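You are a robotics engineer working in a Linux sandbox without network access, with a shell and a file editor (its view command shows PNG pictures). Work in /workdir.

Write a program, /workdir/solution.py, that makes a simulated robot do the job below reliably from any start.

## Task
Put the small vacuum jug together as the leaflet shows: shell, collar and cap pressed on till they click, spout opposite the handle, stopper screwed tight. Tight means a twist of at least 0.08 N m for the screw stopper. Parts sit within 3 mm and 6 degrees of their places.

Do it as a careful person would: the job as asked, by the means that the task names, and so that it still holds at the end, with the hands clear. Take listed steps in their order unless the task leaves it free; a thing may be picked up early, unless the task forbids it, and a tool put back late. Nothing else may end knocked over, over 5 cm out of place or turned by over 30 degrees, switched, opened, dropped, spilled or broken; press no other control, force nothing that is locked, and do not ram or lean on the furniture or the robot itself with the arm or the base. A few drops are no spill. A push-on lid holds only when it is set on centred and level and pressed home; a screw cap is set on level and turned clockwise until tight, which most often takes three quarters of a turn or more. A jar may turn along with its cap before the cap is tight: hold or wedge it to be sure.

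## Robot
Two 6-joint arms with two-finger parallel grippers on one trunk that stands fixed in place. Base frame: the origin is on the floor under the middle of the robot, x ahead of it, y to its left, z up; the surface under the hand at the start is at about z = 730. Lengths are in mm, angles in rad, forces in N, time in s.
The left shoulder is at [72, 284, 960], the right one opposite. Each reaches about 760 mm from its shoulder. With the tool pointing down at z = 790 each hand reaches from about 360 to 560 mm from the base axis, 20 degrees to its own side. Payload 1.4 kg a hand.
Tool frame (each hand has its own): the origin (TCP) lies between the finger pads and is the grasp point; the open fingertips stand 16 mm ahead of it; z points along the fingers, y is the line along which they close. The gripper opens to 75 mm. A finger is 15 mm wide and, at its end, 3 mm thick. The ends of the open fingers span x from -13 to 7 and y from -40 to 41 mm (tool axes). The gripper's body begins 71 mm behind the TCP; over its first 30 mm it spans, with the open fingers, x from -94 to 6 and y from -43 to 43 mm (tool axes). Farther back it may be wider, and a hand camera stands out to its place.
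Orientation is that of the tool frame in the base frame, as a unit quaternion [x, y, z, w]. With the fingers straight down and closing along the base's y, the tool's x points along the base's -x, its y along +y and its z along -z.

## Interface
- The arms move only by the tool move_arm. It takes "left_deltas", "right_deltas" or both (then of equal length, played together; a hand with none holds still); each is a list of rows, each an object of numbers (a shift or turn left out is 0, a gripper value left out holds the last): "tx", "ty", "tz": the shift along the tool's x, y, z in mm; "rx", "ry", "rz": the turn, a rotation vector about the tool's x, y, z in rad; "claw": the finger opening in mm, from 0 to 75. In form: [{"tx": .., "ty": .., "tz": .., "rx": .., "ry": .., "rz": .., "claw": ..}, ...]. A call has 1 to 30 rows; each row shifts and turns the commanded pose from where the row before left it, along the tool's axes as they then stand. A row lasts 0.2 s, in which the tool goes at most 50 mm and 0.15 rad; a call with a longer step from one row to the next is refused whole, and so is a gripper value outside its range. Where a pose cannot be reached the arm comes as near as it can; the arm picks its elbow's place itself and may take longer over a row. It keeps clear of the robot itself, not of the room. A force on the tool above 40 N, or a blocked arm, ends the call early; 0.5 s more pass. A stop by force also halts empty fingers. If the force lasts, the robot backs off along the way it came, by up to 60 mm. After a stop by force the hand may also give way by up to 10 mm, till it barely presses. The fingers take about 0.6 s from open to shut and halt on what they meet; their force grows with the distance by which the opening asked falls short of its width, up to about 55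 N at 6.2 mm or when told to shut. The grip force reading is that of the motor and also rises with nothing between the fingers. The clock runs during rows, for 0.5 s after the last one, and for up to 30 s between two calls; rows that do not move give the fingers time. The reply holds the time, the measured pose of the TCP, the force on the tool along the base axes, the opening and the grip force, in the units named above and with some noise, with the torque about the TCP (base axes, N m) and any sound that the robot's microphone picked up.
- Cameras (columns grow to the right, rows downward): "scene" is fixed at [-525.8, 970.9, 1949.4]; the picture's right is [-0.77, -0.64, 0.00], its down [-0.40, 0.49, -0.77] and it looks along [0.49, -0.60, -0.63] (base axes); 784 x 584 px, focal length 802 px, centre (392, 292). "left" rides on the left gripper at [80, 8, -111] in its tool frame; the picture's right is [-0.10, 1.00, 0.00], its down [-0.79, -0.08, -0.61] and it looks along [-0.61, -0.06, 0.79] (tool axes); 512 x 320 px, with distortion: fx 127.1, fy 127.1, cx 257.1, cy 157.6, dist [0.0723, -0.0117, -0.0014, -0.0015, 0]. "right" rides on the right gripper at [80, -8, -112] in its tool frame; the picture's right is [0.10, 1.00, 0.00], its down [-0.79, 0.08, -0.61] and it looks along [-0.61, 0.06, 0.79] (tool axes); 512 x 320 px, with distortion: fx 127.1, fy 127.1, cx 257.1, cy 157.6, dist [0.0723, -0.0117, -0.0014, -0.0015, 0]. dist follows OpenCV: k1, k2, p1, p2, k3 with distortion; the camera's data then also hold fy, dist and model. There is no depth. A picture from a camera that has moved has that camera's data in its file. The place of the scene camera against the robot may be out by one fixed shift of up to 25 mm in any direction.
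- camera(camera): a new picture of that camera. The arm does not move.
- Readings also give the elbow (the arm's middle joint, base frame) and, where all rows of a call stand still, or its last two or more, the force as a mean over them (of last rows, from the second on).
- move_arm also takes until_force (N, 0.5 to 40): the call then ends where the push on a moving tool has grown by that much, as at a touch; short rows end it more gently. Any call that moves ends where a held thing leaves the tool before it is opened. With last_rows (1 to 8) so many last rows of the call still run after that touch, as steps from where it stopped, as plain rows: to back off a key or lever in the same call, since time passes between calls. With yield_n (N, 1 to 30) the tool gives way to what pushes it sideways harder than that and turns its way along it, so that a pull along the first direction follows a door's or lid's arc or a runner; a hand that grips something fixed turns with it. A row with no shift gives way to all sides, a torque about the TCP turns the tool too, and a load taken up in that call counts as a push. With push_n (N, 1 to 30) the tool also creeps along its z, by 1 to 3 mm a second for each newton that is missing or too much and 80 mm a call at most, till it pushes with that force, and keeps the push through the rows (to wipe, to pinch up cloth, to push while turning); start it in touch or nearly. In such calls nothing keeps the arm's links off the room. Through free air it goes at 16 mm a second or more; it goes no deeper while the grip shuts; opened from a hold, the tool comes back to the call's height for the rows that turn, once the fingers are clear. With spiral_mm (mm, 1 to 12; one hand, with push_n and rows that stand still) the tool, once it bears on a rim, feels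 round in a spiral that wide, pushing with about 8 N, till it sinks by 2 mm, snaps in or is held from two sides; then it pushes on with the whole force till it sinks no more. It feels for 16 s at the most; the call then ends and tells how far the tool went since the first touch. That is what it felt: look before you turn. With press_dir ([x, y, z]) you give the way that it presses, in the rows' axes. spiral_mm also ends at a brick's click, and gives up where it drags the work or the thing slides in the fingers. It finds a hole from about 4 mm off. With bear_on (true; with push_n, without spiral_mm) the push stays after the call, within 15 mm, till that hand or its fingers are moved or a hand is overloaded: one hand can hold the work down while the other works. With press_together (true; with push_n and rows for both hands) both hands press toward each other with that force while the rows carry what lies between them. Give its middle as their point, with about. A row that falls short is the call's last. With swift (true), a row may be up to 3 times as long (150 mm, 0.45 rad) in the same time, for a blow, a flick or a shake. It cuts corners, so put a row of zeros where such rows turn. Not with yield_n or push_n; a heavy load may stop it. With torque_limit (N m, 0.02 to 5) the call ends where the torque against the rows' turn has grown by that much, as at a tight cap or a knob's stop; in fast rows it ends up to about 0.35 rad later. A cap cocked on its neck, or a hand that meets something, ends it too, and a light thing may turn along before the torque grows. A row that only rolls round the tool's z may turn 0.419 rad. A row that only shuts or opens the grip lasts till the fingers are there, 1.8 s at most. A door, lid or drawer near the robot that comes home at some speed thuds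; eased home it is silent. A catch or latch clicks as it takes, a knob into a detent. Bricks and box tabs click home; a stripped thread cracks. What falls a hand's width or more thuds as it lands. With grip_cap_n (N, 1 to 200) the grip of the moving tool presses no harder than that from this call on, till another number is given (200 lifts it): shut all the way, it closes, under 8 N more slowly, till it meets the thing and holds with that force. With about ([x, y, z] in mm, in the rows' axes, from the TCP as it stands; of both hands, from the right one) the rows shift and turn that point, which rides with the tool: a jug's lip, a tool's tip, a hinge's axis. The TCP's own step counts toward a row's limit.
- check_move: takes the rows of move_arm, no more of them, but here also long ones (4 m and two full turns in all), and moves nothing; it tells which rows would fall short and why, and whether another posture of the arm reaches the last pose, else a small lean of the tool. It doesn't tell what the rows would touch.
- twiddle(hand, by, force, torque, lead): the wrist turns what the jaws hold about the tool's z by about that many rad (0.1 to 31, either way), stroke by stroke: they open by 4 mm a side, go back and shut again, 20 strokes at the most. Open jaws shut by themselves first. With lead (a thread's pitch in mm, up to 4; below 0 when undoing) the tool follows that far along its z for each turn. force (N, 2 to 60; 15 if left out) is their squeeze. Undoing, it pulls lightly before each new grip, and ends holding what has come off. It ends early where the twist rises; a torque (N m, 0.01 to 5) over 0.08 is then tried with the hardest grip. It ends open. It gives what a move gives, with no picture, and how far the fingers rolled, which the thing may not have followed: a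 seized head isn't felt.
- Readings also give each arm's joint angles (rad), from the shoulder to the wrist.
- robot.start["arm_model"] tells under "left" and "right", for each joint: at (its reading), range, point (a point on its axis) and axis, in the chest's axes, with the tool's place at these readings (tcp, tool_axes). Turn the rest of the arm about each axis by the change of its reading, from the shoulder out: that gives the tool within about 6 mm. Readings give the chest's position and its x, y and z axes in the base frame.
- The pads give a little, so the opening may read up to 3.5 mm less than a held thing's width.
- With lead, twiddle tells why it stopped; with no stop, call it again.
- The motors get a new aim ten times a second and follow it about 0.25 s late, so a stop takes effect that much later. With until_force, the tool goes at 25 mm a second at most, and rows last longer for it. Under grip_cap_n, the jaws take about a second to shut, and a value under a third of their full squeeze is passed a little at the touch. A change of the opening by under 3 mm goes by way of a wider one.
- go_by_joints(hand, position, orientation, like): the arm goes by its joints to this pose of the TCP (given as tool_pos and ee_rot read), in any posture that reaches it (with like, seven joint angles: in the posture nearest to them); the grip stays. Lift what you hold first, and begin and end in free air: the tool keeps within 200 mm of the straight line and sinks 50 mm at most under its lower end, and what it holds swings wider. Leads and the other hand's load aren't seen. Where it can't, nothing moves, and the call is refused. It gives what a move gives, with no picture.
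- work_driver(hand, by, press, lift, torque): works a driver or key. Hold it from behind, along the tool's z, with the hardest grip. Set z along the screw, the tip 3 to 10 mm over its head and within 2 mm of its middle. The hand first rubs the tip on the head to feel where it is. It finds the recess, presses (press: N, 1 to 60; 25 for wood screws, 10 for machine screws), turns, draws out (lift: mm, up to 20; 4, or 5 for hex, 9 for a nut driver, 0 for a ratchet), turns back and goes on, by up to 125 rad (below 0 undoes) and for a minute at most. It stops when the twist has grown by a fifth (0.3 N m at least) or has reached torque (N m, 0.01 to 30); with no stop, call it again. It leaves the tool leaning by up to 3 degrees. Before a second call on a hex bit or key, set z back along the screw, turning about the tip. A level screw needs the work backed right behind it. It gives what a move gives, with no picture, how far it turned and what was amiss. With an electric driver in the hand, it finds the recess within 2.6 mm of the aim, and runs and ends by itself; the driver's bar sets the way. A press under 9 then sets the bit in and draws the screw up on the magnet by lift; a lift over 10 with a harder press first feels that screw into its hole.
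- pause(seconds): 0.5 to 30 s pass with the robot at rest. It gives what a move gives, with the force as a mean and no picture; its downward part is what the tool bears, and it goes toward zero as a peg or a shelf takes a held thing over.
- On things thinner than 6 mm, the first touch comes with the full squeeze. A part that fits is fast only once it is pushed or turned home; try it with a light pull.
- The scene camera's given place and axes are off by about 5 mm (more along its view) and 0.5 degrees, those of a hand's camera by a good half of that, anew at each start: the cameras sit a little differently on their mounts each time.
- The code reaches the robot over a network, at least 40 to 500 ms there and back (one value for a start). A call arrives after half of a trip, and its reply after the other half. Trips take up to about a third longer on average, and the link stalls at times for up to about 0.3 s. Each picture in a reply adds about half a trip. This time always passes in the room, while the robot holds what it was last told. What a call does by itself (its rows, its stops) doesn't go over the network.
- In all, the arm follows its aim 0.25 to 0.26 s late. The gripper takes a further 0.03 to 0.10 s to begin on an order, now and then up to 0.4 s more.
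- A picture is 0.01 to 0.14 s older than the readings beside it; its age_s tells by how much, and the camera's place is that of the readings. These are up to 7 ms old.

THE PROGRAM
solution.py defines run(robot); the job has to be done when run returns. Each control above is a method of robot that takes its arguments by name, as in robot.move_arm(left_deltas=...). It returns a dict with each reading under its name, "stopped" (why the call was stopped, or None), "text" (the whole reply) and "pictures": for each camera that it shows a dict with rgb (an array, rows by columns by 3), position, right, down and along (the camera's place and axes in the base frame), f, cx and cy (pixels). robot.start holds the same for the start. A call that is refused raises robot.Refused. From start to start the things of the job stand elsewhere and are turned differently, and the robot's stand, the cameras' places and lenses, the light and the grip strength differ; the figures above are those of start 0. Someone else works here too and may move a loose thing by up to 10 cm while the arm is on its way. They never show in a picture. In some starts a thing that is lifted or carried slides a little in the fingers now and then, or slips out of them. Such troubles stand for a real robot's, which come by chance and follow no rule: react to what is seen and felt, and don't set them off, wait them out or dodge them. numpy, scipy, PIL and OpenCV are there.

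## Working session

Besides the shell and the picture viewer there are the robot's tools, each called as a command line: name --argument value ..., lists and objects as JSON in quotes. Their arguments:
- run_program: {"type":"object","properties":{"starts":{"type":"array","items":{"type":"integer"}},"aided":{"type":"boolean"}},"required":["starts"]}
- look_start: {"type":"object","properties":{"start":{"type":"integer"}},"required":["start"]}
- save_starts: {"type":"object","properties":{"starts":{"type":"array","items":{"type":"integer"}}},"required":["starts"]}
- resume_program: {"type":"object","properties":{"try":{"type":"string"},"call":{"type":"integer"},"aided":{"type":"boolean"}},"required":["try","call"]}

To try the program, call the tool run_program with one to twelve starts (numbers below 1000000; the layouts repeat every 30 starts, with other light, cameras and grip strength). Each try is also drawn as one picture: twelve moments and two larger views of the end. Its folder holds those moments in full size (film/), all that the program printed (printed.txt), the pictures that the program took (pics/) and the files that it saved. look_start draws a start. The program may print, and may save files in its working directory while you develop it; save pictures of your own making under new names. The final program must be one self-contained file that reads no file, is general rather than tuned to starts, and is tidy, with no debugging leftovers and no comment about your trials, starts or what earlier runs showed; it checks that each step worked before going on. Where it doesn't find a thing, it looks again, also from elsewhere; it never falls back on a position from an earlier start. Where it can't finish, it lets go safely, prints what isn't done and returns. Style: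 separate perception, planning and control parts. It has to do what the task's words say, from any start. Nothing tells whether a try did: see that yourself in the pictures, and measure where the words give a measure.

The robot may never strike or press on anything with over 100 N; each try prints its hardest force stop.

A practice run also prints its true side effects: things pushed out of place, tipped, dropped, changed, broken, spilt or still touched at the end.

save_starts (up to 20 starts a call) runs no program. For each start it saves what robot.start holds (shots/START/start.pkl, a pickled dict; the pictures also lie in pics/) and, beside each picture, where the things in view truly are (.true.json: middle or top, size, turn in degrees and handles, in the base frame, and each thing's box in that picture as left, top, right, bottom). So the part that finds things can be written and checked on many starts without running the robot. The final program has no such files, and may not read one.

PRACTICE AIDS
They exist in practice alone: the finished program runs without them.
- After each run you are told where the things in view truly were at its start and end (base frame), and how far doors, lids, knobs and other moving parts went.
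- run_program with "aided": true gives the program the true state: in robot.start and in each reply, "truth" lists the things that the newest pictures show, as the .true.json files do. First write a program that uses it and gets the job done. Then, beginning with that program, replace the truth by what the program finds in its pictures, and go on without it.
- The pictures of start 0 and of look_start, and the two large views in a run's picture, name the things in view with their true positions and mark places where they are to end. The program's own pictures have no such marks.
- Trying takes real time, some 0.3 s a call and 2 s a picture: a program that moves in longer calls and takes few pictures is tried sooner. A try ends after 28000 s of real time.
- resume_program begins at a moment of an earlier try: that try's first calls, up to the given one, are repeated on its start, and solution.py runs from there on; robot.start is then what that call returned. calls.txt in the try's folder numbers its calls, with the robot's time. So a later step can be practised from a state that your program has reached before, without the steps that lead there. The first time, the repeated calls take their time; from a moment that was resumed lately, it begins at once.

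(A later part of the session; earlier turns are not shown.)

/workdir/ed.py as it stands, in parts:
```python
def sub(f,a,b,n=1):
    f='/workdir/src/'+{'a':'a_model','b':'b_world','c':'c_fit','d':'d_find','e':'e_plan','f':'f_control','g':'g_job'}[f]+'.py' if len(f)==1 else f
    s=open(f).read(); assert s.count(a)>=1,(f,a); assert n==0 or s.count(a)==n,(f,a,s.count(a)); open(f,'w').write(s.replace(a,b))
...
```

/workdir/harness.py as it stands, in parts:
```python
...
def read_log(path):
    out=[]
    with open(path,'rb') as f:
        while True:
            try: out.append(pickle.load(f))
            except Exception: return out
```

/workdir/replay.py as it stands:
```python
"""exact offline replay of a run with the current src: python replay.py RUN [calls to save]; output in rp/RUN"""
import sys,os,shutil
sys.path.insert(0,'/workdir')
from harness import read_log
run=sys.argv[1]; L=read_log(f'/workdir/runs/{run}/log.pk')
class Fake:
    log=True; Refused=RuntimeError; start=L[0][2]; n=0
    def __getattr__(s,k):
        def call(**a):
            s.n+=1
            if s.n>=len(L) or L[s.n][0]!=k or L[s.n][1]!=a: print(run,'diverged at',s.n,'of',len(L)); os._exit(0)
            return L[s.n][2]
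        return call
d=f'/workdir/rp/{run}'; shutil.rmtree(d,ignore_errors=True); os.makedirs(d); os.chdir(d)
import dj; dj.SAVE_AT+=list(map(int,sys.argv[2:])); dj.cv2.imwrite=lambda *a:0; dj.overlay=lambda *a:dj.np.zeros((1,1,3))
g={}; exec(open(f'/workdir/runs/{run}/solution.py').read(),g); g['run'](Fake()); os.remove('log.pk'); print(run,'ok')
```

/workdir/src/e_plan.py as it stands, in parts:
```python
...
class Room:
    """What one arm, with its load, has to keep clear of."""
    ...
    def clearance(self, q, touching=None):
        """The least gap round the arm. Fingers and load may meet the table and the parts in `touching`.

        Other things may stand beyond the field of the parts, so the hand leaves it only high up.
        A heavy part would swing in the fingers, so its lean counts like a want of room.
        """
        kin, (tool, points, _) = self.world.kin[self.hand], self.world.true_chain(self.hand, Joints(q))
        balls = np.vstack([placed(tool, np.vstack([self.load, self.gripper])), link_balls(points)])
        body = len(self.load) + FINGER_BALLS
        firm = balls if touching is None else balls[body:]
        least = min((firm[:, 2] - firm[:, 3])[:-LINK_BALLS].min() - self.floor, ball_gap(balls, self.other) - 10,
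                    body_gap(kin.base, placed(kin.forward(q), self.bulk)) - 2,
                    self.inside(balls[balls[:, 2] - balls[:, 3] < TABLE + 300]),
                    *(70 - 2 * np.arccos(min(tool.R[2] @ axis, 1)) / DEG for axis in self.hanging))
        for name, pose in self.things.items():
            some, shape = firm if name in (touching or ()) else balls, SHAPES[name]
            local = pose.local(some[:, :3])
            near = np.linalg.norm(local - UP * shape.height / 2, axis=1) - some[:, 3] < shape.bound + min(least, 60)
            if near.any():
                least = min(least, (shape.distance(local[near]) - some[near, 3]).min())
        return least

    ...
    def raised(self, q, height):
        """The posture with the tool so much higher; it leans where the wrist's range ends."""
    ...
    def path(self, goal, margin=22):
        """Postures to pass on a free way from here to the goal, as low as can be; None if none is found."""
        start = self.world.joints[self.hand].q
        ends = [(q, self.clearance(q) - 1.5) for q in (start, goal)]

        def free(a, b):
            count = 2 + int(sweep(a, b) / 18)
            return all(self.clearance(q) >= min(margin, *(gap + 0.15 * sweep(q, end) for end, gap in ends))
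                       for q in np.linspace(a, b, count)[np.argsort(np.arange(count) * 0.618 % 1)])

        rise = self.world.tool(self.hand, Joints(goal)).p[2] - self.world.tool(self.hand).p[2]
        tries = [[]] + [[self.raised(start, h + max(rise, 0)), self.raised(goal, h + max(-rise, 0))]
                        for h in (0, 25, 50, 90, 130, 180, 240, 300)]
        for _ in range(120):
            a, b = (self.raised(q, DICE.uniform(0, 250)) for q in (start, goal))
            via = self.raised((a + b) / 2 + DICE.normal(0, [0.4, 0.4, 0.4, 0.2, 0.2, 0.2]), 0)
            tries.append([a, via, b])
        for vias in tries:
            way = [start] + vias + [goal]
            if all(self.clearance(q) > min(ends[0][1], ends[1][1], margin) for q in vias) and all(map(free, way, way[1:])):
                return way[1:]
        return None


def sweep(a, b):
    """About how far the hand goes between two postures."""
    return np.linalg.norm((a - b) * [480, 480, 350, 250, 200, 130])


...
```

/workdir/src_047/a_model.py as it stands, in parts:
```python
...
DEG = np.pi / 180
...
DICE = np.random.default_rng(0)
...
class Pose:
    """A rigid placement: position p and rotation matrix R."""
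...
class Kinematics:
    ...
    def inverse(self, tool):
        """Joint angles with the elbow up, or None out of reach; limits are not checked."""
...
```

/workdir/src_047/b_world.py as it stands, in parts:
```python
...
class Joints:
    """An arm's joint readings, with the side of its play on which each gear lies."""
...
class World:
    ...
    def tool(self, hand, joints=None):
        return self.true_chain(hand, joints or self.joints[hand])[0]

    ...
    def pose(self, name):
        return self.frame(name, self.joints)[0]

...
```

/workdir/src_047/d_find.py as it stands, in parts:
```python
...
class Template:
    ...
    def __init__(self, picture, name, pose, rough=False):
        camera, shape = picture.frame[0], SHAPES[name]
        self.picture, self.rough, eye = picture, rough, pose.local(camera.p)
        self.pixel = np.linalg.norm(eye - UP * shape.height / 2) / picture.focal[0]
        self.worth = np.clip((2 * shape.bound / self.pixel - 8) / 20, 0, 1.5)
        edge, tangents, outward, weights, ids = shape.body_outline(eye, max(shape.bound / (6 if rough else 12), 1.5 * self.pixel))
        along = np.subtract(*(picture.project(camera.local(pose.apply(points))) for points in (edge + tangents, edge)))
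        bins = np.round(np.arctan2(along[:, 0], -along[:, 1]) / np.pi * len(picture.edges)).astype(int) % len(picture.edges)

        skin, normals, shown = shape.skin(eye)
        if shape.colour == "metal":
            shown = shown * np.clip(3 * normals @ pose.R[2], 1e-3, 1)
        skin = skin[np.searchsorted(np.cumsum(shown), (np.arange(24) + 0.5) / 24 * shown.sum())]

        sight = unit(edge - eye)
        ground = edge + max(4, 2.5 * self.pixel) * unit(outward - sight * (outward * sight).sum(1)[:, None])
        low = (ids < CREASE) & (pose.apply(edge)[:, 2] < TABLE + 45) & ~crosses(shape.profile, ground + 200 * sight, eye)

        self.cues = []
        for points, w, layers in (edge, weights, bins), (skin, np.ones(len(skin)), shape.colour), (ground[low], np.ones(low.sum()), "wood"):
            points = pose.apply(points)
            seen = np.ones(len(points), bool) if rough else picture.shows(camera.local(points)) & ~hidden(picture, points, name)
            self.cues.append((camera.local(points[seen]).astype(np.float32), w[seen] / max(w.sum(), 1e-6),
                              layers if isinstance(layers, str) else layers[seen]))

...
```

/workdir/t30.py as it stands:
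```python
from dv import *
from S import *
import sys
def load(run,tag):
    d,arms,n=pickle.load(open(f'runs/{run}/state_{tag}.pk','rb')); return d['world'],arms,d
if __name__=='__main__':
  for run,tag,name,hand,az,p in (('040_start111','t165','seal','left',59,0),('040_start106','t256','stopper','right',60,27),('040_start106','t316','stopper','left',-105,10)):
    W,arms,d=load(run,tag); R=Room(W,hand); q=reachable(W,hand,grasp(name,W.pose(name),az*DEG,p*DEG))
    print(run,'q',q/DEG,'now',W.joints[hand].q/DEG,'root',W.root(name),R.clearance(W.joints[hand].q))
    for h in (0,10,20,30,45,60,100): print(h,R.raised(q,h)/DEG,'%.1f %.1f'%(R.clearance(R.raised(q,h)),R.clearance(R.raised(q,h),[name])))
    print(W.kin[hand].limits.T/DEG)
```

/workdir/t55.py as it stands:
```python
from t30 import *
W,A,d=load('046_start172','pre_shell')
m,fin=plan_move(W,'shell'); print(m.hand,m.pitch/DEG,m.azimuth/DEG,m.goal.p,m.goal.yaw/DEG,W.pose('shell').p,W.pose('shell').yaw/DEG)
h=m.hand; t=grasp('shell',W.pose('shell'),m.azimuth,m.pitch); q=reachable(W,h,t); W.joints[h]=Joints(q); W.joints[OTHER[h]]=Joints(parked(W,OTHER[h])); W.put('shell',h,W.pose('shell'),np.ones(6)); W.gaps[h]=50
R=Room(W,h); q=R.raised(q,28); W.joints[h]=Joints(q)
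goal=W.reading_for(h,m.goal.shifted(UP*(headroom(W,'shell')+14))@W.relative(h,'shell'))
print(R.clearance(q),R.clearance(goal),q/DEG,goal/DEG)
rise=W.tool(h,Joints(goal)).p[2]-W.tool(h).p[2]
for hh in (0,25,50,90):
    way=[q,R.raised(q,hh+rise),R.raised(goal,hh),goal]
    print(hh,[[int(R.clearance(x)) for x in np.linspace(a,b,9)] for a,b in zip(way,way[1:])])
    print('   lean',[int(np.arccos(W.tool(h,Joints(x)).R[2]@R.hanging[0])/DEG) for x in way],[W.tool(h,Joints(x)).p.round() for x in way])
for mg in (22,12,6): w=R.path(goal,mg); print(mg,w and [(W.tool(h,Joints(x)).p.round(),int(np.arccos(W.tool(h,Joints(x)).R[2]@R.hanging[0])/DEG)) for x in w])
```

```bash
cd /workdir && cat dj.py harness.py stub.py build.py rep.sh
```

```text
"""dev harness round Job: logging, truth boot, saved states"""
from dv import *
from S import *
import resource, harness, pickle, sys, traceback, os, time
def fmt(v): return '['+' '.join('%.1f'%x for x in v)+']'
SAVE_AT=[]
class Dev(Job):
    def __init__(s,robot,state=None):
        s.out=open('out.txt','w',buffering=1); s.t0=time.time()
        if not hasattr(robot,'log'): os.system('cp -r /workdir/src /workdir/dj.py .')
        if state is None: s.rb=harness.Logged(robot); Job.__init__(s,s.rb)
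        else:
            d,arms,n=pickle.load(open(state,'rb')); s.rb=harness.Logged(robot,n); s.__dict__.update(dict(done=[],hushed=0,fitted=list(d.get("done",[]))),**d); s.world.__dict__.setdefault('votes',{}); s.world.__dict__.setdefault('failed',{h:[] for h in HANDS}); s.world.__dict__.setdefault('first_doubt',0*s.world.P); s.arms=Arms(s.rb,s.world); s.arms.__dict__.update(arms)
        A=s.arms; take=A.take
        def logged(reply):
            n=len(A.heard); r=take(reply); s.line(r,A.heard[n:])
            if s.rb.n in SAVE_AT: s.save(s.rb.n)
            return r
        A.take=logged; play=A.play
        def played(hand,*a,**k): s.hand=hand; return play(hand,*a,**k)
        A.play=played; s.hand='left'
        fp=S.__dict__.setdefault('_fit',S.fit_picture)
        def fitted(W,pic,names,fine=True):
            if not fine: return fp(W,pic,names,False)
            if W is s.world and getattr(s,'name','') in os.environ.get('PRI','').split(): s.dump_prior(pic)
            v=fp(W,pic,names)
            if W is s.world:
                if v: s.p('  look',pic.camera,' '.join('%s %.2f/%.1f'%(n[:4],*x) for n,x in v.items() if x[0]<.3 or W.parent.get(n) or n in('foot',getattr(s,'name',''))),s.held(),s.truth_of(getattr(s,'name','')))
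                cv2.imwrite(f'o_{s.rb.n:03d}_{pic.camera}.jpg',overlay(W,pic,3 if pic.camera!='scene' else 2)[...,::-1])
            return v
        S.fit_picture=fitted
    def dump_prior(s,pic):
        W=s.world; f=sys._getframe(2); names=[]
        while f: names.append(f.f_code.co_name); f=f.f_back
        with open('priors.pk','ab') as o: pickle.dump((s.rb.n,pic.camera,getattr(s,'name',''),names[:4],{k:v for k,v in W.__dict__.items() if k!='lens'}),o)
    def p(s,*a): print('[%d]'%s.rb.n,*a,file=s.out)
    def truth_of(s,name):
        t=[t for t in s.rb.truth.values() if NAMES.get(t['name'])==name and t['call']==s.rb.n]
        if not t or name not in s.world.parent: return ''
        t=t[0]; P=s.world.pose(name); c=P.apply([{'shell':22,'collar':8.5}.get(name,0),0,SHAPES[name].height/2])
        return '| true %s z%d-%d t%d err %s'%(fmt(t['centre'][:2]),*t['foot_top_z'],t['tilt'],fmt(c-t['centre']))+(' yaw %d err %.1f%s'%(t['yaw'],wrap(P.yaw-(t['yaw']+180*(name=='shell'))*DEG)/DEG,'?'*(name in s.world.votes)) if name in('shell','collar') else '')
    def in_hand(s,n,p):
        W=s.world; t=[t for t in s.rb.truth.values() if NAMES.get(t['name'])==n and t['call']==s.rb.n]; T=W.tool(p); ax=W.relative(n,p).R[:,2]
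        return ' {%s %d %.1f %.1f %s}'%(n[:4],np.degrees(np.arctan2(ax[0],-ax[2])),W.relative(n,p).inv().apply(PINCH)[2],(W.relative(n,p).p-PINCH)@np.cross(ax,[0,1,0]),'%.0f'%(wrap(t[0]['yaw']*DEG-heading(T.R[:,1]))/DEG) if t else '-')
    def held(s):
        W=s.world; o=''
        for n,p in W.parent.items():
            if p in HANDS or n==getattr(s,'name','') and p:
                P=W.pose(n)
                if PARTS[n].on in W.parent and np.linalg.norm((P.p-seat_of(W,n).p)[:2])<25: o+=' off%s lean%s'%(fmt(P.p-seat_of(W,n).p),fmt(P.R[:2,2]/DEG))
                if p in HANDS and sys._getframe(1).f_code.co_name=='fitted': r=W.relative(n,p).inv(); o+=' pinch%s'%fmt(r.apply(PINCH))+s.in_hand(n,p)
        return o
    def line(s,r,heard):
        f=sys._getframe(2); names=[]
        while f:
            if '/src' in f.f_code.co_filename and f.f_code.co_name not in('play','run','fit','set_on','follow'): names.append(f.f_code.co_name)
            f=f.f_back
        h=s.hand; s.p('/'.join(names[:3][::-1]),h[0],s.held() or fmt(s.world.tool(h).apply(PINCH)),'F',fmt(r[h+'_ft_force']),'gap',r[h+'_finger_gap'],'STOP '+r['stopped'] if r['stopped'] else '','HEARD %s'%heard if heard else '')
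    def save(s,tag):
        d={k:v for k,v in s.__dict__.items() if k not in('out','rb','arms','t0')}
        pickle.dump((d,{k:v for k,v in s.arms.__dict__.items() if k not in('robot','world','take','play')},s.rb.n),open(f'state_{tag}.pk','wb')); s.p('STATE',tag,'t=%d cpu=%d rss=%d'%(time.time()-s.t0,time.process_time(),resource.getrusage(0).ru_maxrss/1024))
    def take(s,name,move):
        s.name=name; s.p('MOVE',name,move.hand,'pitch %d az %d'%(move.pitch/DEG,wrap(move.azimuth)/DEG),fmt(s.world.pose(name).p),'->',fmt(move.goal.p)); Job.take(s,name,move)
    def fit(s,name):
        s.save('pre_'+name); Job.fit(s,name); s.p('DONE',name)
    def fasten(s,name):
        s.name=name; s.save('fasten_'+name); Job.fasten(s,name); s.p('#fastened',name,'%.1f'%(s.spout_error()/DEG),s.tr('shell','collar'))
    def note(s,t):
        k=getattr(s,'k',0); s.k=len(t.twists)
        s.p('#stroke turned %d'%(t.turned/DEG),' '.join('%d'%(100*x) for x in t.twists[k:]),t.tight,s.tr('shell','collar','stopper'))
    def tr(s,*names):
        o=''
        for t in s.rb.truth.values():
            n=NAMES.get(t['name'])
            if n and (not names or n in names): o+=' %s(%d,%d z%d-%d y%d t%d)'%(n[:4],*t['centre'][:2],*t['foot_top_z'],t['yaw'],t['tilt'])
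        return o
    def stroke(s,hand,pitch,az,t): r=Job.stroke(s,hand,pitch,az,t); s.note(t); return r
    def step(s,n):
        s.name=n
        try: Job.step(s,n)
        except Trouble as e: s.p('trouble',e,s.tr(n)); s.save('t%d'%s.rb.n); raise
        except Exception: s.p('CRASH',traceback.format_exc()); s.save('t%d'%s.rb.n); raise
    def recover(s,n,afresh=False):
        try: Job.recover(s,n,afresh); s.p('#recovered',s.errors())
        except Trouble as e: s.p('trouble in recover',e,s.tr(n)); raise
        except Exception: s.p('CRASH',traceback.format_exc()); raise
    def errors(s):
        T=truth_table(s.rb.truth.values()); W=s.world
        return ' '.join('%s:%s'%(n[:3],'%d'%np.linalg.norm((W.pose(n).p-T[n][0])[:2]) if n in W.parent and n in T else '-') for n in PARTS)
    def find(s,*a,**k):
        n=s.rb.n; Job.find(s,*a,**k)
        if s.rb.n>n+1: s.p('#found',s.errors())
def guarded(robot,f,state=None):
    j=Dev(robot,state)
    try: f(j)
    except Trouble as e: j.p('TROUBLE',e,j.tr(getattr(j,'name',''))); j.save('trouble')
    except Exception: j.p('CRASH',traceback.format_exc())

def whole(j): j.work(); j.clear_hands(); j.look('scene'); j.p('END',j.tr())
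"""dev wrapper: logs every call for offline study"""
import pickle, zlib, numpy as np, time
class Logged:
    def __init__(s,robot,first=0):
        s.robot=robot; s.start=robot.start; s.Refused=robot.Refused; s.n=first; s.f=open('log.pk','wb'); s.dump('start',{},robot.start); s.truth={}; s.note(robot.start)
    def dump(s,k,a,r): pickle.dump((k,a,r),s.f); s.f.flush()
    def note(s,r):
        for t in r.get('truth') or []: s.truth[t['name']]=dict(t,call=s.n)
    def __getattr__(s,k):
        def call(**a):
            r=getattr(s.robot,k)(**a); s.n+=1; s.dump(k,a,r); s.note(r); return r
        return call
def read_log(path):
    out=[]
    with open(path,'rb') as f:
        while True:
            try: out.append(pickle.load(f))
            except Exception: return out
import sys; sys.path.insert(0,'/workdir')
from dj import *
def run(robot): guarded(robot,whole)
import sys,glob
def source(): return ''.join(open(f).read() for f in sorted(glob.glob('/workdir/src/[a-z]_*.py')))
def load():
    import os; SRC=os.environ.get('SRC','src')
    import types
    m=types.ModuleType('S'); sys.modules['S']=m
    for f in sorted(glob.glob(f'/workdir/{SRC}/[a-z]_*.py')): exec(compile(open(f).read(),f,'exec'),m.__dict__)
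    return m
if __name__=='__main__':
    open('/workdir/solution.py','w').write(source())
#!/bin/bash
# rep.sh RUNNO : compact report
for d in $(ls -d runs/$1_start* | sort -V); do echo "== $d $(grep -c DONE $d/out.txt) $(grep STATE $d/out.txt | tail -1 | cut -d' ' -f1,4-) $(grep END $d/out.txt | grep -oE ' (shel|coll|stop|cap)\([^)]*\)' | sed -E 's/\(-?[0-9]+,-?[0-9]+//; s/\)//' | tr -d '\n') $(grep '#stroke.*True' $d/out.txt | cut -d' ' -f3,4)"; grep -E "#fastened|TROUBLE|trouble |CRASH|HEARD.*(pop|thud|crack)|#recov|Error" $d/out.txt | cut -c1-${2:-170}; done
```

```bash
cd /workdir && export OMP_NUM_THREADS=1 && python t55.py; sed -n 150,205p runs/047_start202/calls.txt | cut -c1-200; ls runs/047_start202/pics | sed -n 1,200p | tr '\n' ' ' | cut -c1-3000
```

```text
left 20.0 -29.29311641660963 [436.56 207.52 741.85] -15.557341263927796 [484.83 101.23 729.99] -29.29311641660963
17.61246934877023 27.84183234711445 [24.8  35.92 71.68 51.51 88.16 -6.39] [13.66 21.32 58.31 79.52 89.35 -4.05]
0 [[17, 24, 25, 25, 24, 29, 37, 33, 33], [33, 23, 16, 15, 16, 16, 15, 19, 27], [27, 27, 27, 27, 27, 27, 27, 27, 27]]
   lean [0, 2, 0, 0] [array([481., 102., 914.]), array([ 453.,  114., 1068.]), array([ 432.,  208., 1066.]), array([ 432.,  208., 1066.])]
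25 [[17, 28, 32, 35, 39, 51, 51, 53, 53], [53, 53, 46, 42, 41, 41, 40, 39, 39], [39, 37, 34, 32, 30, 29, 28, 27, 27]]
   lean [0, 8, 2, 0] [array([481., 102., 914.]), array([ 457.,  112., 1099.]), array([ 444.,  205., 1093.]), array([ 432.,  208., 1066.])]
50 [[17, 25, 27, 27, 38, 39, 42, 53, 50], [50, 50, 51, 51, 51, 51, 51, 51, 51], [51, 53, 54, 48, 41, 35, 30, 27, 27]]
   lean [0, 9, 9, 0] [array([481., 102., 914.]), array([ 425.,  126., 1126.]), array([ 451.,  203., 1126.]), array([ 432.,  208., 1066.])]
90 [[17, 35, 45, 52, 46, 41, 35, 29, 23], [23, 24, 24, 24, 24, 24, 24, 24, 24], [24, 30, 36, 41, 47, 53, 41, 29, 27]]
   lean [0, 23, 22, 0] [array([481., 102., 914.]), array([ 436.,  121., 1191.]), array([ 461.,  200., 1190.]), array([ 432.,  208., 1066.])]
22 [(array([ 457.,  112., 1099.]), 8), (array([ 444.,  205., 1093.]), 2), (array([ 432.,  208., 1066.]), 0)]
12 [(array([ 453.,  114., 1068.]), 2), (array([ 432.,  208., 1066.]), 0), (array([ 432.,  208., 1066.]), 0)]
6 [(array([ 453.,  114., 1068.]), 2), (array([ 432.,  208., 1066.]), 0), (array([ 432.,  208., 1066.]), 0)]
150 394.6 s move_arm
151 396.9 s move_arm
152 399.3 s move_arm
153 399.5 s camera
154 406.9 s move_arm
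155 408.2 s move_arm
156 411.0 s move_arm
157 411.2 s camera
158 411.8 s camera
159 413.5 s move_arm
160 413.7 s camera
161 414.5 s camera
162 415.0 s camera
163 422.0 s move_arm
164 426.5 s move_arm
165 426.7 s camera
166 430.7 s move_arm
167 434.2 s move_arm
168 437.8 s move_arm
169 441.3 s move_arm
170 442.7 s move_arm
171 444.2 s move_arm
172 447.7 s move_arm
173 447.9 s camera
174 449.6 s move_arm
175 450.9 s move_arm
176 452.2 s move_arm
177 453.6 s move_arm
178 453.8 s camera
179 454.8 s camera
180 455.3 s camera
181 455.8 s camera
182 456.5 s camera
183 457.2 s camera
184 464.9 s move_arm
185 465.1 s camera
186 469.2 s move_arm
187 469.4 s camera
188 472.5 s camera
189 479.4 s move_arm
190 479.6 s camera
191 483.2 s move_arm
192 490.1 s move_arm
193 491.0 s move_arm
194 491.2 s camera
195 493.9 s move_arm
196 497.5 s move_arm
197 497.7 s camera
198 501.7 s move_arm
199 503.9 s move_arm
200 506.6 s move_arm
201 506.8 s camera
202 512.0 s move_arm
203 518.8 s move_arm
204 519.1 s camera
205 519.8 s camera
000_left.json 000_left.png 000_right.json 000_right.png 000_scene.json 000_scene.png 004_scene.json 004_scene.png 007_left.json 007_left.png 010_left.json 010_left.png 013_left.json 013_left.png 017_right.json 017_right.png 020_right.json 020_right.png 023_right.json 023_right.png 024_scene.json 024_scene.png 029_right.json 029_right.png 033_right.json 033_right.png 041_right.json 041_right.png 045_right.json 045_right.png 059_right.json 059_right.png 063_right.json 063_right.png 066_right.json 066_right.png 071_right.json 071_right.png 077_left.json 077_left.png 078_right.json 078_right.png 081_left.json 081_left.png 082_right.json 082_right.png 099_left.json 099_left.png 100_right.json 100_right.png 116_left.json 116_left.png 117_right.json 117_right.png 125_left.json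 125_left.png 126_right.json 126_right.png 130_right.json 130_right.png 131_left.json 131_left.png 132_scene.json 132_scene.png 139_left.json 139_left.png 142_left.json 142_left.png 147_left.json 147_left.png 152_right.json 152_right.png 153_left.json 153_left.png 156_right.json 156_right.png 157_left.json 157_left.png 167_right.json 167_right.png 168_left.json 168_left.png 173_left.json 173_left.png 174_right.json 174_right.png 175_scene.json 175_scene.png 178_left.json 178_left.png 181_left.json 181_left.png 188_left.json 188_left.png 192_right.json 192_right.png 193_left.json 193_left.png 196_scene.json 196_scene.png 197_left.json 197_left.png 198_right.json 198_right.png 201_left.json 201_left.png 210_left.json 210_left.png 215_scene.json 215_scene.png 216_left.json 216_left.png 217_right.json 217_right.png 218_left.json 218_left.png 219_right.json 219_right.png 220_scene.json 220_scene.png 222_scene.json 222_scene.png 224_left.json 224_left.png 225_scene.json 225_scene.png 227_left.json 227_left.png 231_left.json 231_left.png 235_left.json 235_left.png 239_left.json 239_left.png 242_right.json 242_right.png 243_left.json 243_left.png 250_right.json 250_right.png 251_left.json 251_left.png 270_left.json 270_left.png 271_right.json 271_right.png 272_scene.json 272_scene.png 277_left.json 277_left.png 280_left.json 280_left.png 288_left.json 288_left.png 293_right.json 293_right.png 294_left.json 294_left.png 297_right.json 297_right.png 298_left.json 298_left.png 309_right.json 309_right.png 310_left.json 310_left.png 319_right.json 319_right.png 320_left.json 320_left.png 324_left.json 324_left.png 325_right.json 325_right.png 326_scene.json 326_scene.png 331_right.json 331_right.png 334_right.json 334_right.png 341_right.json 341_right.png 343_right.json 343_right.png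 349_right.json 349_right.png 354_left.json 354_left.png 358_left.json 358_left.png 365_left.json 365_left.png 369_right.json 369_right.png 370_left.json 370_left.png 374_right.json 374_right.png 375_left.json 375_left.png 
```

```bash
cd /workdir && export OMP_NUM_THREADS=1 && python t53.py 2>&1 | cut -c1-220
```

```text
044_start126  | li max 4 z931 t[0, 1] | sh max 10 z1096 t[0, 0]
044_start133  | li max 3 z935 t[0, 0] | sh max 25 z1104 t[0, 0]
044_start134  | li max 3 z939 t[0, 1] | sh max 2 z1088 t[0, 0]
044_start136  | li max 3 z975 t[0, 1] | sh max 3 z1089 t[1, 1]
044_start138  | li max 3 z936 t[0, 1] | sh max 5 z1088 t[0, 3]
044_start141  | li max 2 z938 t[0, 0] | sh max 18 z1104 t[1, 0]
044_start142  | li max 3 z941 t[0, 0] | sh max 8 z1076 t[1, 0]
044_start143  | li max 3 z953 t[0, 0] | sh max 3 z1113 t[0, 0]
044_start146  | li max 3 z939 t[1, 1] | sh max 12 z1096 t[0, 3]
044_start149  | li max 3 z932 t[0, 0] | sh max 4 z1084 t[0, 0]
045_start150  | li max 2 z939 t[0, 1] | sh max 2 z1101 t[0, 0]
045_start151  | li max 3 z946 t[0, 0] | sh max 2 z1087 t[1, 0]
045_start152  | li max 3 z932 t[0, 1] | sh max 7 z1098 t[0, 0]
045_start153  | li max 3 z931 t[0, 1] | sh max 11 z1111 t[0, 0]
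045_start154  | li max 3 z932 t[1, 0] | sh max 5 z1070 t[0, 0]
045_start155  | li max 3 z955 t[0, 1] | sh max 13 z1105 t[0, 1]
045_start157  | li max 2 z937 t[0, 0] | sh max 7 z1093 t[0, 0]
045_start158  | li max 2 z943 t[0, 0] | sh max 5 z1094 t[0, 3] | sh max 1 z1070 t[0, 1]
045_start159  | li max 3 z947 t[0, 1] | sh max 10 z1101 t[0, 1]
045_start160  | li max 2 z939 t[0, 0] | sh max 3 z1088 t[0, 0]
045_start161  | li max 1 z943 t[0, 0] | sh max 25 z1203 t[0, 0]
045_start162  | li max 3 z941 t[0, 0] | sh max 6 z1087 t[0, 0]
046_start163  | li max 2 z931 t[0, 0] | sh max 13 z1128 t[0, 4] | sh max 2 z1080 t[0, 0]
046_start164  | li max 3 z935 t[0, 1] | sh max 3 z1088 t[0, 0]
046_start165  | li max 2 z945 t[0, 0] | sh max 15 z1105 t[0, 1]
046_start166  | li max 3 z977 t[0, 1] | sh max 4 z1096 t[1, 1]
046_start167  | li max 3 z936 t[0, 0] | sh max 9 z1091 t[0, 0]
046_start168  | li max 1 z951 t[1, 1] | sh max 2 z1075 t[0, 1]
046_start169  | li max 2 z938 t[0, 0] | sh max 6 z1099 t[0, 0]
046_start170  | li max 2 z936 t[0, 0] | sh max 3 z1093 t[0, 3]
046_start171  | li max 3 z938 t[0, 1] | sh max 15 z1101 t[0, 0]
046_start172  | li max 3 z943 t[1, 0] | sh max 43 z1278 t[1, 22] | sh max 11 z1107 t[1, 5]
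046_start173  | li max 3 z955 t[0, 1] | sh max 3 z1114 t[0, 0]
046_start174  | li max 2 z961 t[0, 1] | sh max 17 z1104 t[0, 0]
```

```bash
cd /workdir && grep -n "MOVE shell" -A22 runs/046_start172/out.txt | head -60 | cut -c1-260
```

```text
124:[114] MOVE shell left pitch 20 az 13 [453.5 393.5 730.2] -> [436.6 207.7 741.8]
125-[115] take/grip/fingers l [437.9 207.9 934.3] F [0.3 0.2 -3.0] gap 74.4  
126-[116] grip/go/travel l [452.2 393.9 920.3] F [-6.6 -1.0 -2.0] gap 74.4  
127-[117]   look left shel 0.79/1.0 foot 0.85/0.3 line 0.83/0.8  | true [481.0 395.0] z730-878 t0 err [-5.7 -1.7 0.2] yaw 178 err 0.3
128-[118] step/take/grip l [454.4 393.5 889.1] F [0.7 -1.1 2.9] gap 74.4  
129-[119] grip/settle/sway l [452.2 394.0 883.6] F [0.0 -0.6 1.0] gap 74.4  
130-[120]   look left shel 0.78/1.0 foot 0.84/0.4 line 0.79/0.7  | true [481.0 395.0] z730-878 t0 err [-5.7 -1.5 0.2] yaw 178 err 0.3
131-[121] grip/settle/sway l [454.5 394.7 880.9] F [-0.1 -0.3 -0.3] gap 74.4  
132-[122] grip/settle/sway l [454.0 394.3 877.4] F [1.7 0.1 -0.3] gap 74.4  
133-[123] take/grip/fingers l [453.9 394.6 877.4] F [-0.3 0.1 -1.0] gap 50.0  
134-[124] insist/step/take l [451.8 394.4 902.5] F [-1.1 -0.5 -4.7] gap 50.0  
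135-[125]   look left shel 0.71/1.0 foot 0.83/0.4 line 0.83/0.8  pinch[-0.6 0.8 147.9] {shel -20 147.9 -0.3 75} | true [478.0 395.0] z754-904 t1 err [-4.7 -2.8 -0.8] yaw 178 err -0.3
136-[126] bring/go/travel l [455.1 203.2 1198.6] F [2.5 0.2 3.0] gap 50.0  
137-[127] bring/go/travel l  off[1.1 -1.8 171.5] lean[-0.5 0.5] F [4.7 -1.9 2.6] gap 49.6  
138-[128] watch/<genexpr>/travel r  off[1.1 -1.9 171.2] lean[-0.5 0.5] F [-5.4 -3.7 -0.5] gap 74.7  
139-[129]   look right shel 0.00/0.6 foot 0.79/0.7 line 0.58/1.0  off[1.0 -2.0 171.3] lean[-0.5 0.5] pinch[-0.6 0.7 147.9] {shel -20 147.9 -0.4 77} | true [433.0 206.0] z881-1082 t22 err [23.0 -10.5 5.4] yaw 153 err -2.9
140-[130]   look left shel 0.00/1.0 foot 0.00/0.4 line 0.00/0.3  off[0.1 -2.4 171.6] lean[-0.5 0.6] pinch[-0.6 0.7 147.9] {shel -20 147.9 -0.4 77} | true [433.0 206.0] z881-1082 t22 err [22.2 -10.9 5.6] yaw 153 err -3.0
141-[130] trouble the shell is not where it should be  shel(433,206 z881-1082 y153 t22)
142-[130] STATE t130 t=443 cpu=39 rss=366
143-[131] recover/free_hands/relax l  off[1.1 -3.0 170.5] lean[-0.5 0.6] F [4.8 -0.5 1.8] gap 49.6  
144-[132]   look scene shel 0.00/0.9 foot 0.68/0.7 line 0.83/0.6  off[1.2 -2.9 170.5] lean[-0.5 0.6] pinch[-0.6 0.7 147.9] {shel -20 147.9 -0.4 77} | true [434.0 206.0] z880-1081 t22 err [22.1 -11.6 5.6] yaw 153 err -3.1
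145-[133]   look left shel 0.00/1.0 foot 0.00/0.4 line 0.00/0.3  off[0.5 -2.7 170.2] lean[-0.5 0.6] pinch[-0.6 0.7 147.9] {shel -20 147.9 -0.4 77} | true [434.0 206.0] z880-1081 t22 err [21.5 -11.3 5.3] yaw 153 err -3.0
146-[134]   look right shel 0.00/0.6 foot 0.80/0.7 line 0.56/1.0  off[0.5 -2.7 170.3] lean[-0.5 0.6] pinch[-0.6 0.7 147.9] {shel -20 147.9 -0.4 77} | true [434.0 206.0] z880-1081 t22 err [21.5 -11.3 5.3] yaw 153 err -3.0
--
178:[161] MOVE shell left pitch 20 az -29 [484.8 101.2 730.0] -> [436.6 207.5 741.9]
179-[162] take/grip/fingers l [338.9 405.1 964.6] F [-0.1 1.1 2.5] gap 74.7  
180-[163] grip/go/travel l [483.7 99.3 919.5] F [-7.4 3.9 -2.5] gap 74.7  
181-[164]   look left line 0.61/0.4 shel 0.74/1.0  | true [510.0 94.0] z730-878 t0 err [-5.9 -3.6 -0.0] yaw 150 err 0.7
182-[165] step/take/grip l [483.5 100.0 889.3] F [0.4 -2.1 1.9] gap 74.7  
183-[166] grip/settle/sway l [483.4 100.2 884.8] F [0.3 0.2 -1.4] gap 74.7  
184-[167]   look left foot 0.42/0.1 line 0.61/0.5 shel 0.82/1.0  | true [510.0 94.0] z730-878 t0 err [-5.8 -3.7 -0.0] yaw 150 err 0.7
185-[168] grip/settle/sway l [483.8 101.3 876.5] F [2.2 -0.4 -0.9] gap 74.7  
186-[169] grip/settle/sway l [486.0 101.7 879.9] F [-4.7 2.0 -1.5] gap 74.7  
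187-[170] grip/settle/sway l [485.9 102.1 878.6] F [0.3 -1.1 0.5] gap 74.7  
188-[171] grip/settle/sway l [484.8 102.2 875.6] F [1.2 -1.0 -0.1] gap 74.7  
189-[172] grip/settle/sway l [485.4 101.1 878.1] F [-0.4 -1.0 0.1] gap 74.7  
190-[173] take/grip/fingers l [485.7 101.3 878.3] F [1.6 -0.9 -0.7] gap 50.3  
191-[174] insist/step/take l [484.9 101.2 903.8] F [0.7 0.0 -5.3] gap 50.3  
192-[175]   look left line 0.66/0.5 shel 0.87/1.0  pinch[0.1 0.7 148.4] {shel -20 148.4 0.1 89} | true [508.0 94.0] z753-903 t1 err [-5.7 -3.1 0.7] yaw 150 err 0.2
193-[176] bring/go/travel l  off[1.4 1.6 168.9] lean[-0.1 -0.2] F [7.7 -2.7 2.6] gap 50.3  
194-[177] watch/<genexpr>/travel r  off[1.8 2.0 169.2] lean[-0.2 -0.2] F [-0.3 -0.5 3.1] gap 74.7  
195-[178] watch/<genexpr>/travel r  off[1.8 2.1 169.3] lean[-0.2 -0.2] F [0.5 -0.3 2.4] gap 74.7  
196-[179]   look right foot 0.81/0.6 line 0.62/1.0 shel 0.59/0.5  off[-8.9 4.8 170.0] lean[4.3 -1.6] pinch[-1.1 1.3 148.1] {shel -24 148.1 -1.0 89} | true [457.0 208.0] z903-1065 t5 err [-3.2 -4.9 -0.1] yaw 164 err -3.2
197-[180]   look left foot 0.96/0.3 shel 0.86/1.0  off[-11.1 5.7 169.9] lean[4.7 -1.8] pinch[-0.1 1.0 148.6] {shel -25 148.6 -0.0 89} | true [457.0 208.0] z903-1065 t5 err [-4.6 -3.7 -0.4] yaw 164 err -1.6
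198-[181] bring/settle/sway l  off[-1.3 1.2 164.8] lean[0.1 0.1] F [-2.9 1.3 -4.4] gap 50.3  
199-[182] bring/settle/sway l  off[0.7 1.1 166.2] lean[-0.3 -0.1] F [1.2 0.1 -0.2] gap 50.3  
200-[183] bring/settle/sway l  off[1.2 -1.6 166.8] lean[-0.3 0.1] F [-1.6 0.8 -2.9] gap 50.3  
```

```bash
cd /workdir && export OMP_NUM_THREADS=1 && time SRC=src_046 python replay.py 046_start172 125 126 127 2>&1 | tail -2; ls rp/046_start172 | head -30
```

```text
Trouble with the infuser: stopped in row 10 (right hand): the held thing left the tool; the commanded pose is now the measured one
046_start172 ok
out.txt
state_126.pk
state_127.pk
state_fasten_collar.pk
state_pre_buffer.pk
state_pre_cap.pk
state_pre_collar.pk
state_pre_infuser.pk
state_pre_liner.pk
state_pre_seal.pk
state_pre_shell.pk
state_pre_stopper.pk
state_t130.pk
state_t338.pk
real	1m28.923s
user	1m27.656s
sys	0m1.163s
```

```bash
cd /workdir && export OMP_NUM_THREADS=1 && cat > t56.py <<'E'
from t30 import *
from harness import read_log
d,arms,n=pickle.load(open('rp/046_start172/state_126.pk','rb')); W=d['world']
L=read_log('runs/046_start172/log.pk'); h='left'
def rd(k): r=L[k][2]; return W.kin[h].inverse(Pose(r['left_tool_pos'],Rotation.from_quat(r['left_ee_rot']).as_matrix()))
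q=rd(124); goal=rd(127); W.joints[h]=Joints(q); R=Room(W,h)
lean=lambda x:int(np.arccos(min(1,W.tool(h,Joints(x)).R[2]@R.hanging[0]))/DEG)
print(q/DEG,goal/DEG,R.clearance(q),R.clearance(goal),R.floor)
print({n:W.pose(n).p.round() for n in W.parent})
rise=W.tool(h,Joints(goal)).p[2]-W.tool(h).p[2]
for hh in (0,25,50,90,130):
    way=[q,R.raised(q,hh+rise),R.raised(goal,hh),goal]
    print(hh,[[int(R.clearance(x)) for x in np.linspace(a,b,9)] for a,b in zip(way,way[1:])])
    print('   lean',[lean(x) for x in way],[W.tool(h,Joints(x)).p.round() for x in way])
for k in range(4):
  for mg in (22,12,6): w=R.path(goal,mg); print(mg,w and [(W.tool(h,Joints(x)).p.round(),lean(x)) for x in w])
E
python t56.py
python - <<'E'
import json,numpy as np
for k in ('181_left','188_left','193_left','201_left'):
    j=json.load(open(f'/workdir/runs/047_start202/pics/{k}.json')); print(k,{a:np.round(b,2).tolist() for a,b in j.items() if a in('position','along','down')})
E
```

```text
[-13.24  21.34  94.1   43.88  90.81  -2.18] [13.58 20.33 58.97 78.89 89.5  -2.83] 20.612201240527398 27.970644378236123 730.0
{'shell': array([452., 393., 755.]), 'foot': array([437., 208., 730.]), 'liner': array([437., 206., 746.]), 'collar': array([509., -70., 730.]), 'stopper': array([ 385., -203.,  730.]), 'infuser': array([ 524., -367.,  730.]), 'cap': array([ 416., -305.,  730.]), 'seal': array([419.,  -4., 730.]), 'buffer': array([436., 206., 742.])}
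0 [[20, 23, 27, 33, 42, 52, 63, 68, 68], [68, 69, 69, 49, 29, 18, 18, 18, 27], [27, 27, 27, 27, 27, 27, 27, 27, 27]]
   lean [0, 0, 0, 0] [array([448., 394., 911.]), array([ 448.,  395., 1069.]), array([ 432.,  209., 1069.]), array([ 432.,  209., 1069.])]
25 [[20, 14, 12, 13, 17, 23, 33, 44, 52], [52, 53, 55, 56, 58, 47, 45, 43, 43], [43, 40, 38, 36, 33, 31, 30, 29, 27]]
   lean [0, 8, 2, 0] [array([448., 394., 911.]), array([ 487.,  405., 1104.]), array([ 441.,  206., 1096.]), array([ 432.,  209., 1069.])]
50 [[20, 20, 22, 29, 38, 51, 54, 52, 49], [49, 49, 49, 50, 50, 50, 50, 50, 51], [51, 53, 55, 51, 45, 38, 33, 29, 27]]
   lean [0, 10, 9, 0] [array([448., 394., 911.]), array([ 453.,  397., 1131.]), array([ 448.,  205., 1129.]), array([ 432.,  209., 1069.])]
90 [[20, 21, 27, 37, 51, 46, 41, 36, 32], [32, 31, 30, 29, 28, 27, 26, 25, 24], [24, 29, 35, 40, 46, 51, 45, 32, 27]]
   lean [0, 18, 22, 0] [array([448., 394., 911.]), array([ 427.,  390., 1186.]), array([ 459.,  202., 1194.]), array([ 432.,  209., 1069.])]
130 [[20, 21, 29, 46, 38, 30, 22, 14, 6], [6, 6, 7, 7, 7, 7, 8, 8, 8], [8, 16, 23, 31, 38, 46, 53, 40, 27]]
   lean [0, 31, 30, 0] [array([448., 394., 911.]), array([ 392.,  381., 1257.]), array([ 387.,  218., 1253.]), array([ 432.,  209., 1069.])]
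22 [(array([ 448.,  395., 1009.]), 0), (array([ 398.,  316., 1117.]), 8), (array([ 432.,  209., 1069.]), 0), (array([ 432.,  209., 1069.]), 0)]
12 [(array([ 448.,  395., 1069.]), 0), (array([ 432.,  209., 1069.]), 0), (array([ 432.,  209., 1069.]), 0)]
6 [(array([ 448.,  395., 1069.]), 0), (array([ 432.,  209., 1069.]), 0), (array([ 432.,  209., 1069.]), 0)]
22 [(array([ 448.,  395., 1011.]), 0), (array([ 376.,  386., 1079.]), 4), (array([ 421.,  211., 1210.]), 23), (array([ 432.,  209., 1069.]), 0)]
12 [(array([ 448.,  395., 1069.]), 0), (array([ 432.,  209., 1069.]), 0), (array([ 432.,  209., 1069.]), 0)]
6 [(array([ 448.,  395., 1069.]), 0), (array([ 432.,  209., 1069.]), 0), (array([ 432.,  209., 1069.]), 0)]
22 [(array([448., 394., 920.]), 0), (array([ 498.,  292., 1080.]), 16), (array([ 459.,  202., 1112.]), 7), (array([ 432.,  209., 1069.]), 0)]
12 [(array([ 448.,  395., 1069.]), 0), (array([ 432.,  209., 1069.]), 0), (array([ 432.,  209., 1069.]), 0)]
6 [(array([ 448.,  395., 1069.]), 0), (array([ 432.,  209., 1069.]), 0), (array([ 432.,  209., 1069.]), 0)]
22 [(array([448., 394., 937.]), 0), (array([ 408.,  342., 1139.]), 13), (array([ 436.,  207., 1198.]), 21), (array([ 432.,  209., 1069.]), 0)]
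12 [(array([ 448.,  395., 1069.]), 0), (array([ 432.,  209., 1069.]), 0), (array([ 432.,  209., 1069.]), 0)]
6 [(array([ 448.,  395., 1069.]), 0), (array([ 432.,  209., 1069.]), 0), (array([ 432.,  209., 1069.]), 0)]
181_left {'position': [340.8, 378.9, 968.3], 'down': [0.53, 0.02, 0.85], 'along': [0.84, 0.13, -0.53]}
188_left {'position': [341.1, 379.3, 991.8], 'down': [0.53, 0.02, 0.85], 'along': [0.84, 0.13, -0.52]}
193_left {'position': [331.0, 248.0, 1145.6], 'down': [0.46, -0.23, 0.86], 'along': [0.8, -0.3, -0.51]}
201_left {'position': [439.3, 146.8, 988.9], 'down': [0.43, -0.3, 0.85], 'along': [0.73, -0.43, -0.53]}
```

```bash
cd /workdir && for f in $(ls runs/*/out.txt | sort -V); do grep -H -A40 "held thing left" $f | grep -E "held thing left|#recovered|#found|MOVE|trouble" | head -4 | cut -c1-230 | sed 's/runs\///; s/\/out.txt//; s/stopped in row.*measured one//'; done | head -120
```

```text
033_start2:[57] bring/go/travel l [389.6 121.9 934.3] F [4.3 -1.8 1.3] gap 13.0 STOP  
033_start2-[58] trouble the left arm was stopped on its way
033_start2-[58] STATE trouble t=134
035_start5:[127] bring/go/travel l [529.8 394.4 1033.7] F [1.8 0.6 2.6] gap 21.8 STOP  
035_start5-[128] trouble the left arm was stopped on its way
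035_start5-[128] STATE trouble t=318 cpu=26 rss=274
035_start11:[26] take/fingers l [295.4 303.0 750.8] F [0.6 0.2 0.7] gap 27.1 STOP  
035_start11-[27] trouble the fingers do not hold the buffer
035_start11-[28] STATE trouble t=94 cpu=12 rss=274
040_start109:[240] put_down/go/travel r [485.0 48.9 839.7] F [-4.8 -4.2 0.6] gap 0.0 STOP  
040_start109:[241] trouble   infu(570,-32 z730-810 y84 t0)
040_start109-[250] #recovered foo:8 buf:9 lin:9 she:9 sea:8 col:8 inf:7 sto:9 cap:10
040_start109-[251] MOVE infuser left pitch 34 az -30 [560.9 -33.4 730.0] -> [434.3 251.4 851.0]
040_start112:[41] put_down/go/travel r [659.8 -131.0 890.6] F [-0.6 -0.3 1.4] gap 38.9 STOP  
040_start112:[42] trouble   buff(638,-24 z730-746 y-18 t0)
040_start112-[49] #found foo:1 buf:2 lin:1 she:3 sea:1 col:1 inf:3 sto:1 cap:1
040_start112-[49] #recovered foo:1 buf:2 lin:1 she:3 sea:1 col:1 inf:3 sto:1 cap:1
043_start22:[44]  r [685.1 -180.9 781.8] F [-0.9 0.4 3.0] gap 40.8 STOP  
043_start22:[45] #FAIL   foot(678,-189 z730-753 y91 t0)
043_start22-[51] #recovered foo:5 buf:7 lin:7 she:8 sea:7 col:7 inf:6 sto:6 cap:6
044_start138:[293] put_down/go/travel r [490.2 -210.4 860.5] F [-6.6 -1.5 -1.2] gap 0.0 STOP  
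044_start138:[294] trouble   infu(505,-260 z730-810 y-34 t0)
044_start138-[307] #found foo:4 buf:4 lin:4 she:4 sea:5 col:3 inf:6 sto:6 cap:5
044_start138-[307] #recovered foo:4 buf:4 lin:4 she:4 sea:5 col:3 inf:6 sto:6 cap:5
045_start151:[443] bring/go/travel r [376.9 -91.5 963.8] F [-0.3 0.7 1.8] gap 22.4 STOP  HEARD ['thud']
045_start151:[444] trouble   cap(452,-188 z730-745 y86 t180)
045_start151-[454] #found foo:6 buf:8 lin:8 she:6 sea:9 col:6 inf:6 sto:6 cap:5
045_start151-[454] #recovered foo:6 buf:8 lin:8 she:6 sea:9 col:6 inf:6 sto:6 cap:5
045_start153:[248] insist/step/take l [400.2 -211.0 786.5] F [3.0 -4.2 0.0] gap 16.1 STOP  
045_start153:[249] trouble   stop(411,-211 z730-757 y1 t0)
045_start153-[258] #recovered foo:6 buf:6 lin:6 she:7 sea:7 col:6 inf:6 sto:8 cap:9
045_start153-[259] MOVE stopper right pitch 40 az 14 [402.5 -209.9 730.0] -> [433.4 106.1 908.8]
045_start159:[451] bring/go/travel r [410.2 -378.6 849.3] F [-0.2 0.2 1.8] gap 19.4 STOP  
045_start159:[452] trouble   cap(405,-382 z730-745 y114 t0)
045_start159-[466] #found foo:13 buf:14 lin:14 she:14 sea:14 col:14 inf:14 sto:13 cap:12
045_start159-[466] #recovered foo:13 buf:14 lin:14 she:14 sea:14 col:14 inf:14 sto:13 cap:12
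046_start163:[445] bring/go/travel r [391.2 -268.5 895.8] F [1.0 -0.2 2.7] gap 23.2 STOP  HEARD ['thud']
046_start163:[446] trouble   cap(389,-280 z730-745 y84 t0)
046_start163-[456] #found foo:9 buf:7 lin:7 she:8 sea:9 col:9 inf:9 sto:8 cap:6
046_start163-[456] #recovered foo:9 buf:7 lin:7 she:8 sea:9 col:9 inf:9 sto:8 cap:6
046_start172:[337] put_down/go/travel r [520.8 -147.0 844.1] F [2.8 0.3 0.0] gap 0.0 STOP  
046_start172:[338] trouble   infu(542,-240 z730-810 y67 t0)
046_start172-[346] #recovered foo:6 buf:6 lin:6 she:5 sea:7 col:5 inf:6 sto:6 cap:6
046_start172-[347] MOVE infuser right pitch 34 az 0 [537.6 -245.2 730.0] -> [409.2 32.3 730.0]
```

```bash
cd /workdir && cat ed.py && python - <<'E'
from ed import *
sub('e','''        tries = [[]] + [[self.raised(start, h + max(rise, 0)), self.raised(goal, h + max(-rise, 0))]
                        for h in (0, 25, 50, 90, 130, 180, 240, 300)]
        for _ in range(120):
            a, b = (self.raised(q, DICE.uniform(0, 250)) for q in (start, goal))
            via = self.raised((a + b) / 2 + DICE.normal(0, [0.4, 0.4, 0.4, 0.2, 0.2, 0.2]), 0)
            tries.append([a, via, b])
        for vias in tries:
            way = [start] + vias + [goal]
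            if all(self.clearance(q) > min(ends[0][1], ends[1][1], margin) for q in vias) and all(map(free, way, way[1:])):
                return way[1:]
        return None
''','''        plain = [[]] + [climb(start, h + max(rise, 0)) + climb(goal, h + max(-rise, 0))[::-1]
                        for h in (0, 25, 50, 90, 130, 180, 240, 300)]
        tries = [(vias, least) for least in (margin, 0.75 * margin) for vias in plain]
        for _ in range(120):
            a, b = (climb(q, DICE.uniform(0, 250)) for q in (start, goal))
            via = self.raised((a[-1] + b[-1]) / 2 + DICE.normal(0, [0.4, 0.4, 0.4, 0.2, 0.2, 0.2]), 0)
            tries.append((a + [via] + b[::-1], margin))
        for vias, least in tries:
            way = [start] + vias + [goal]
            if (all(self.clearance(q) > min(ends[0][1], ends[1][1], least) for q in vias)
                    and all(free(a, b, least) for a, b in zip(way, way[1:]))):
                return way[1:]
        return None
''')
sub('e','''        def free(a, b):
            count = 2 + int(sweep(a, b) / 18)
            return all(self.clearance(q) >= min(margin, *(gap + 0.15 * sweep(q, end) for end, gap in ends))
                       for q in np.linspace(a, b, count)[np.argsort(np.arange(count) * 0.618 % 1)])
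''','''        def free(a, b, least):
            count = 2 + int(sweep(a, b) / 18)
            return all(self.clearance(q) >= min(least, *(gap + 0.15 * sweep(q, end) for end, gap in ends))
                       for q in np.linspace(a, b, count)[np.argsort(np.arange(count) * 0.618 % 1)])

        def climb(q, height):
            return [self.raised(q, h) for h in np.linspace(0, height, 2 + int(height / 110))[1:]]
''')
sub('e','*(70 - 2 * np.arccos','*(60 - 2 * np.arccos')
sub('d','''        skin = skin[np.searchsorted(np.cumsum(shown), (np.arange(24) + 0.5) / 24 * shown.sum())]
''','''        if len(skin):
            skin = skin[np.searchsorted(np.cumsum(shown), (np.arange(24) + 0.5) / 24 * shown.sum())]
''')
E
export OMP_NUM_THREADS=1; python t56.py | tail -12
```

```text
def sub(f,a,b,n=1):
    f='/workdir/src/'+{'a':'a_model','b':'b_world','c':'c_fit','d':'d_find','e':'e_plan','f':'f_control','g':'g_job'}[f]+'.py' if len(f)==1 else f
    s=open(f).read(); assert s.count(a)>=1,(f,a); assert n==0 or s.count(a)==n,(f,a,s.count(a)); open(f,'w').write(s.replace(a,b))
def between(f,a,b,new):
    f='/workdir/src/'+{'a':'a_model','b':'b_world','c':'c_fit','d':'d_find','e':'e_plan','f':'f_control','g':'g_job'}[f]+'.py' if len(f)==1 else f
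    s=open(f).read(); assert s.count(a)==1,(a,s.count(a)); i=s.index(a); j=s.index(b,i+1) if b else len(s); open(f,'w').write(s[:i]+new+s[j:])
22 [(array([ 448.,  395., 1003.]), 0), (array([ 487.,  405., 1104.]), 8), (array([ 441.,  206., 1096.]), 2), (array([ 432.,  209., 1069.]), 0)]
12 [(array([448., 395., 990.]), 0), (array([ 448.,  395., 1069.]), 0), (array([ 432.,  209., 1069.]), 0), (array([ 432.,  209., 1069.]), 0)]
6 [(array([448., 395., 990.]), 0), (array([ 448.,  395., 1069.]), 0), (array([ 432.,  209., 1069.]), 0), (array([ 432.,  209., 1069.]), 0)]
22 [(array([ 448.,  395., 1003.]), 0), (array([ 487.,  405., 1104.]), 8), (array([ 441.,  206., 1096.]), 2), (array([ 432.,  209., 1069.]), 0)]
12 [(array([448., 395., 990.]), 0), (array([ 448.,  395., 1069.]), 0), (array([ 432.,  209., 1069.]), 0), (array([ 432.,  209., 1069.]), 0)]
6 [(array([448., 395., 990.]), 0), (array([ 448.,  395., 1069.]), 0), (array([ 432.,  209., 1069.]), 0), (array([ 432.,  209., 1069.]), 0)]
22 [(array([ 448.,  395., 1003.]), 0), (array([ 487.,  405., 1104.]), 8), (array([ 441.,  206., 1096.]), 2), (array([ 432.,  209., 1069.]), 0)]
12 [(array([448., 395., 990.]), 0), (array([ 448.,  395., 1069.]), 0), (array([ 432.,  209., 1069.]), 0), (array([ 432.,  209., 1069.]), 0)]
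6 [(array([448., 395., 990.]), 0), (array([ 448.,  395., 1069.]), 0), (array([ 432.,  209., 1069.]), 0), (array([ 432.,  209., 1069.]), 0)]
22 [(array([ 448.,  395., 1003.]), 0), (array([ 487.,  405., 1104.]), 8), (array([ 441.,  206., 1096.]), 2), (array([ 432.,  209., 1069.]), 0)]
12 [(array([448., 395., 990.]), 0), (array([ 448.,  395., 1069.]), 0), (array([ 432.,  209., 1069.]), 0), (array([ 432.,  209., 1069.]), 0)]
6 [(array([448., 395., 990.]), 0), (array([ 448.,  395., 1069.]), 0), (array([ 432.,  209., 1069.]), 0), (array([ 432.,  209., 1069.]), 0)]
```

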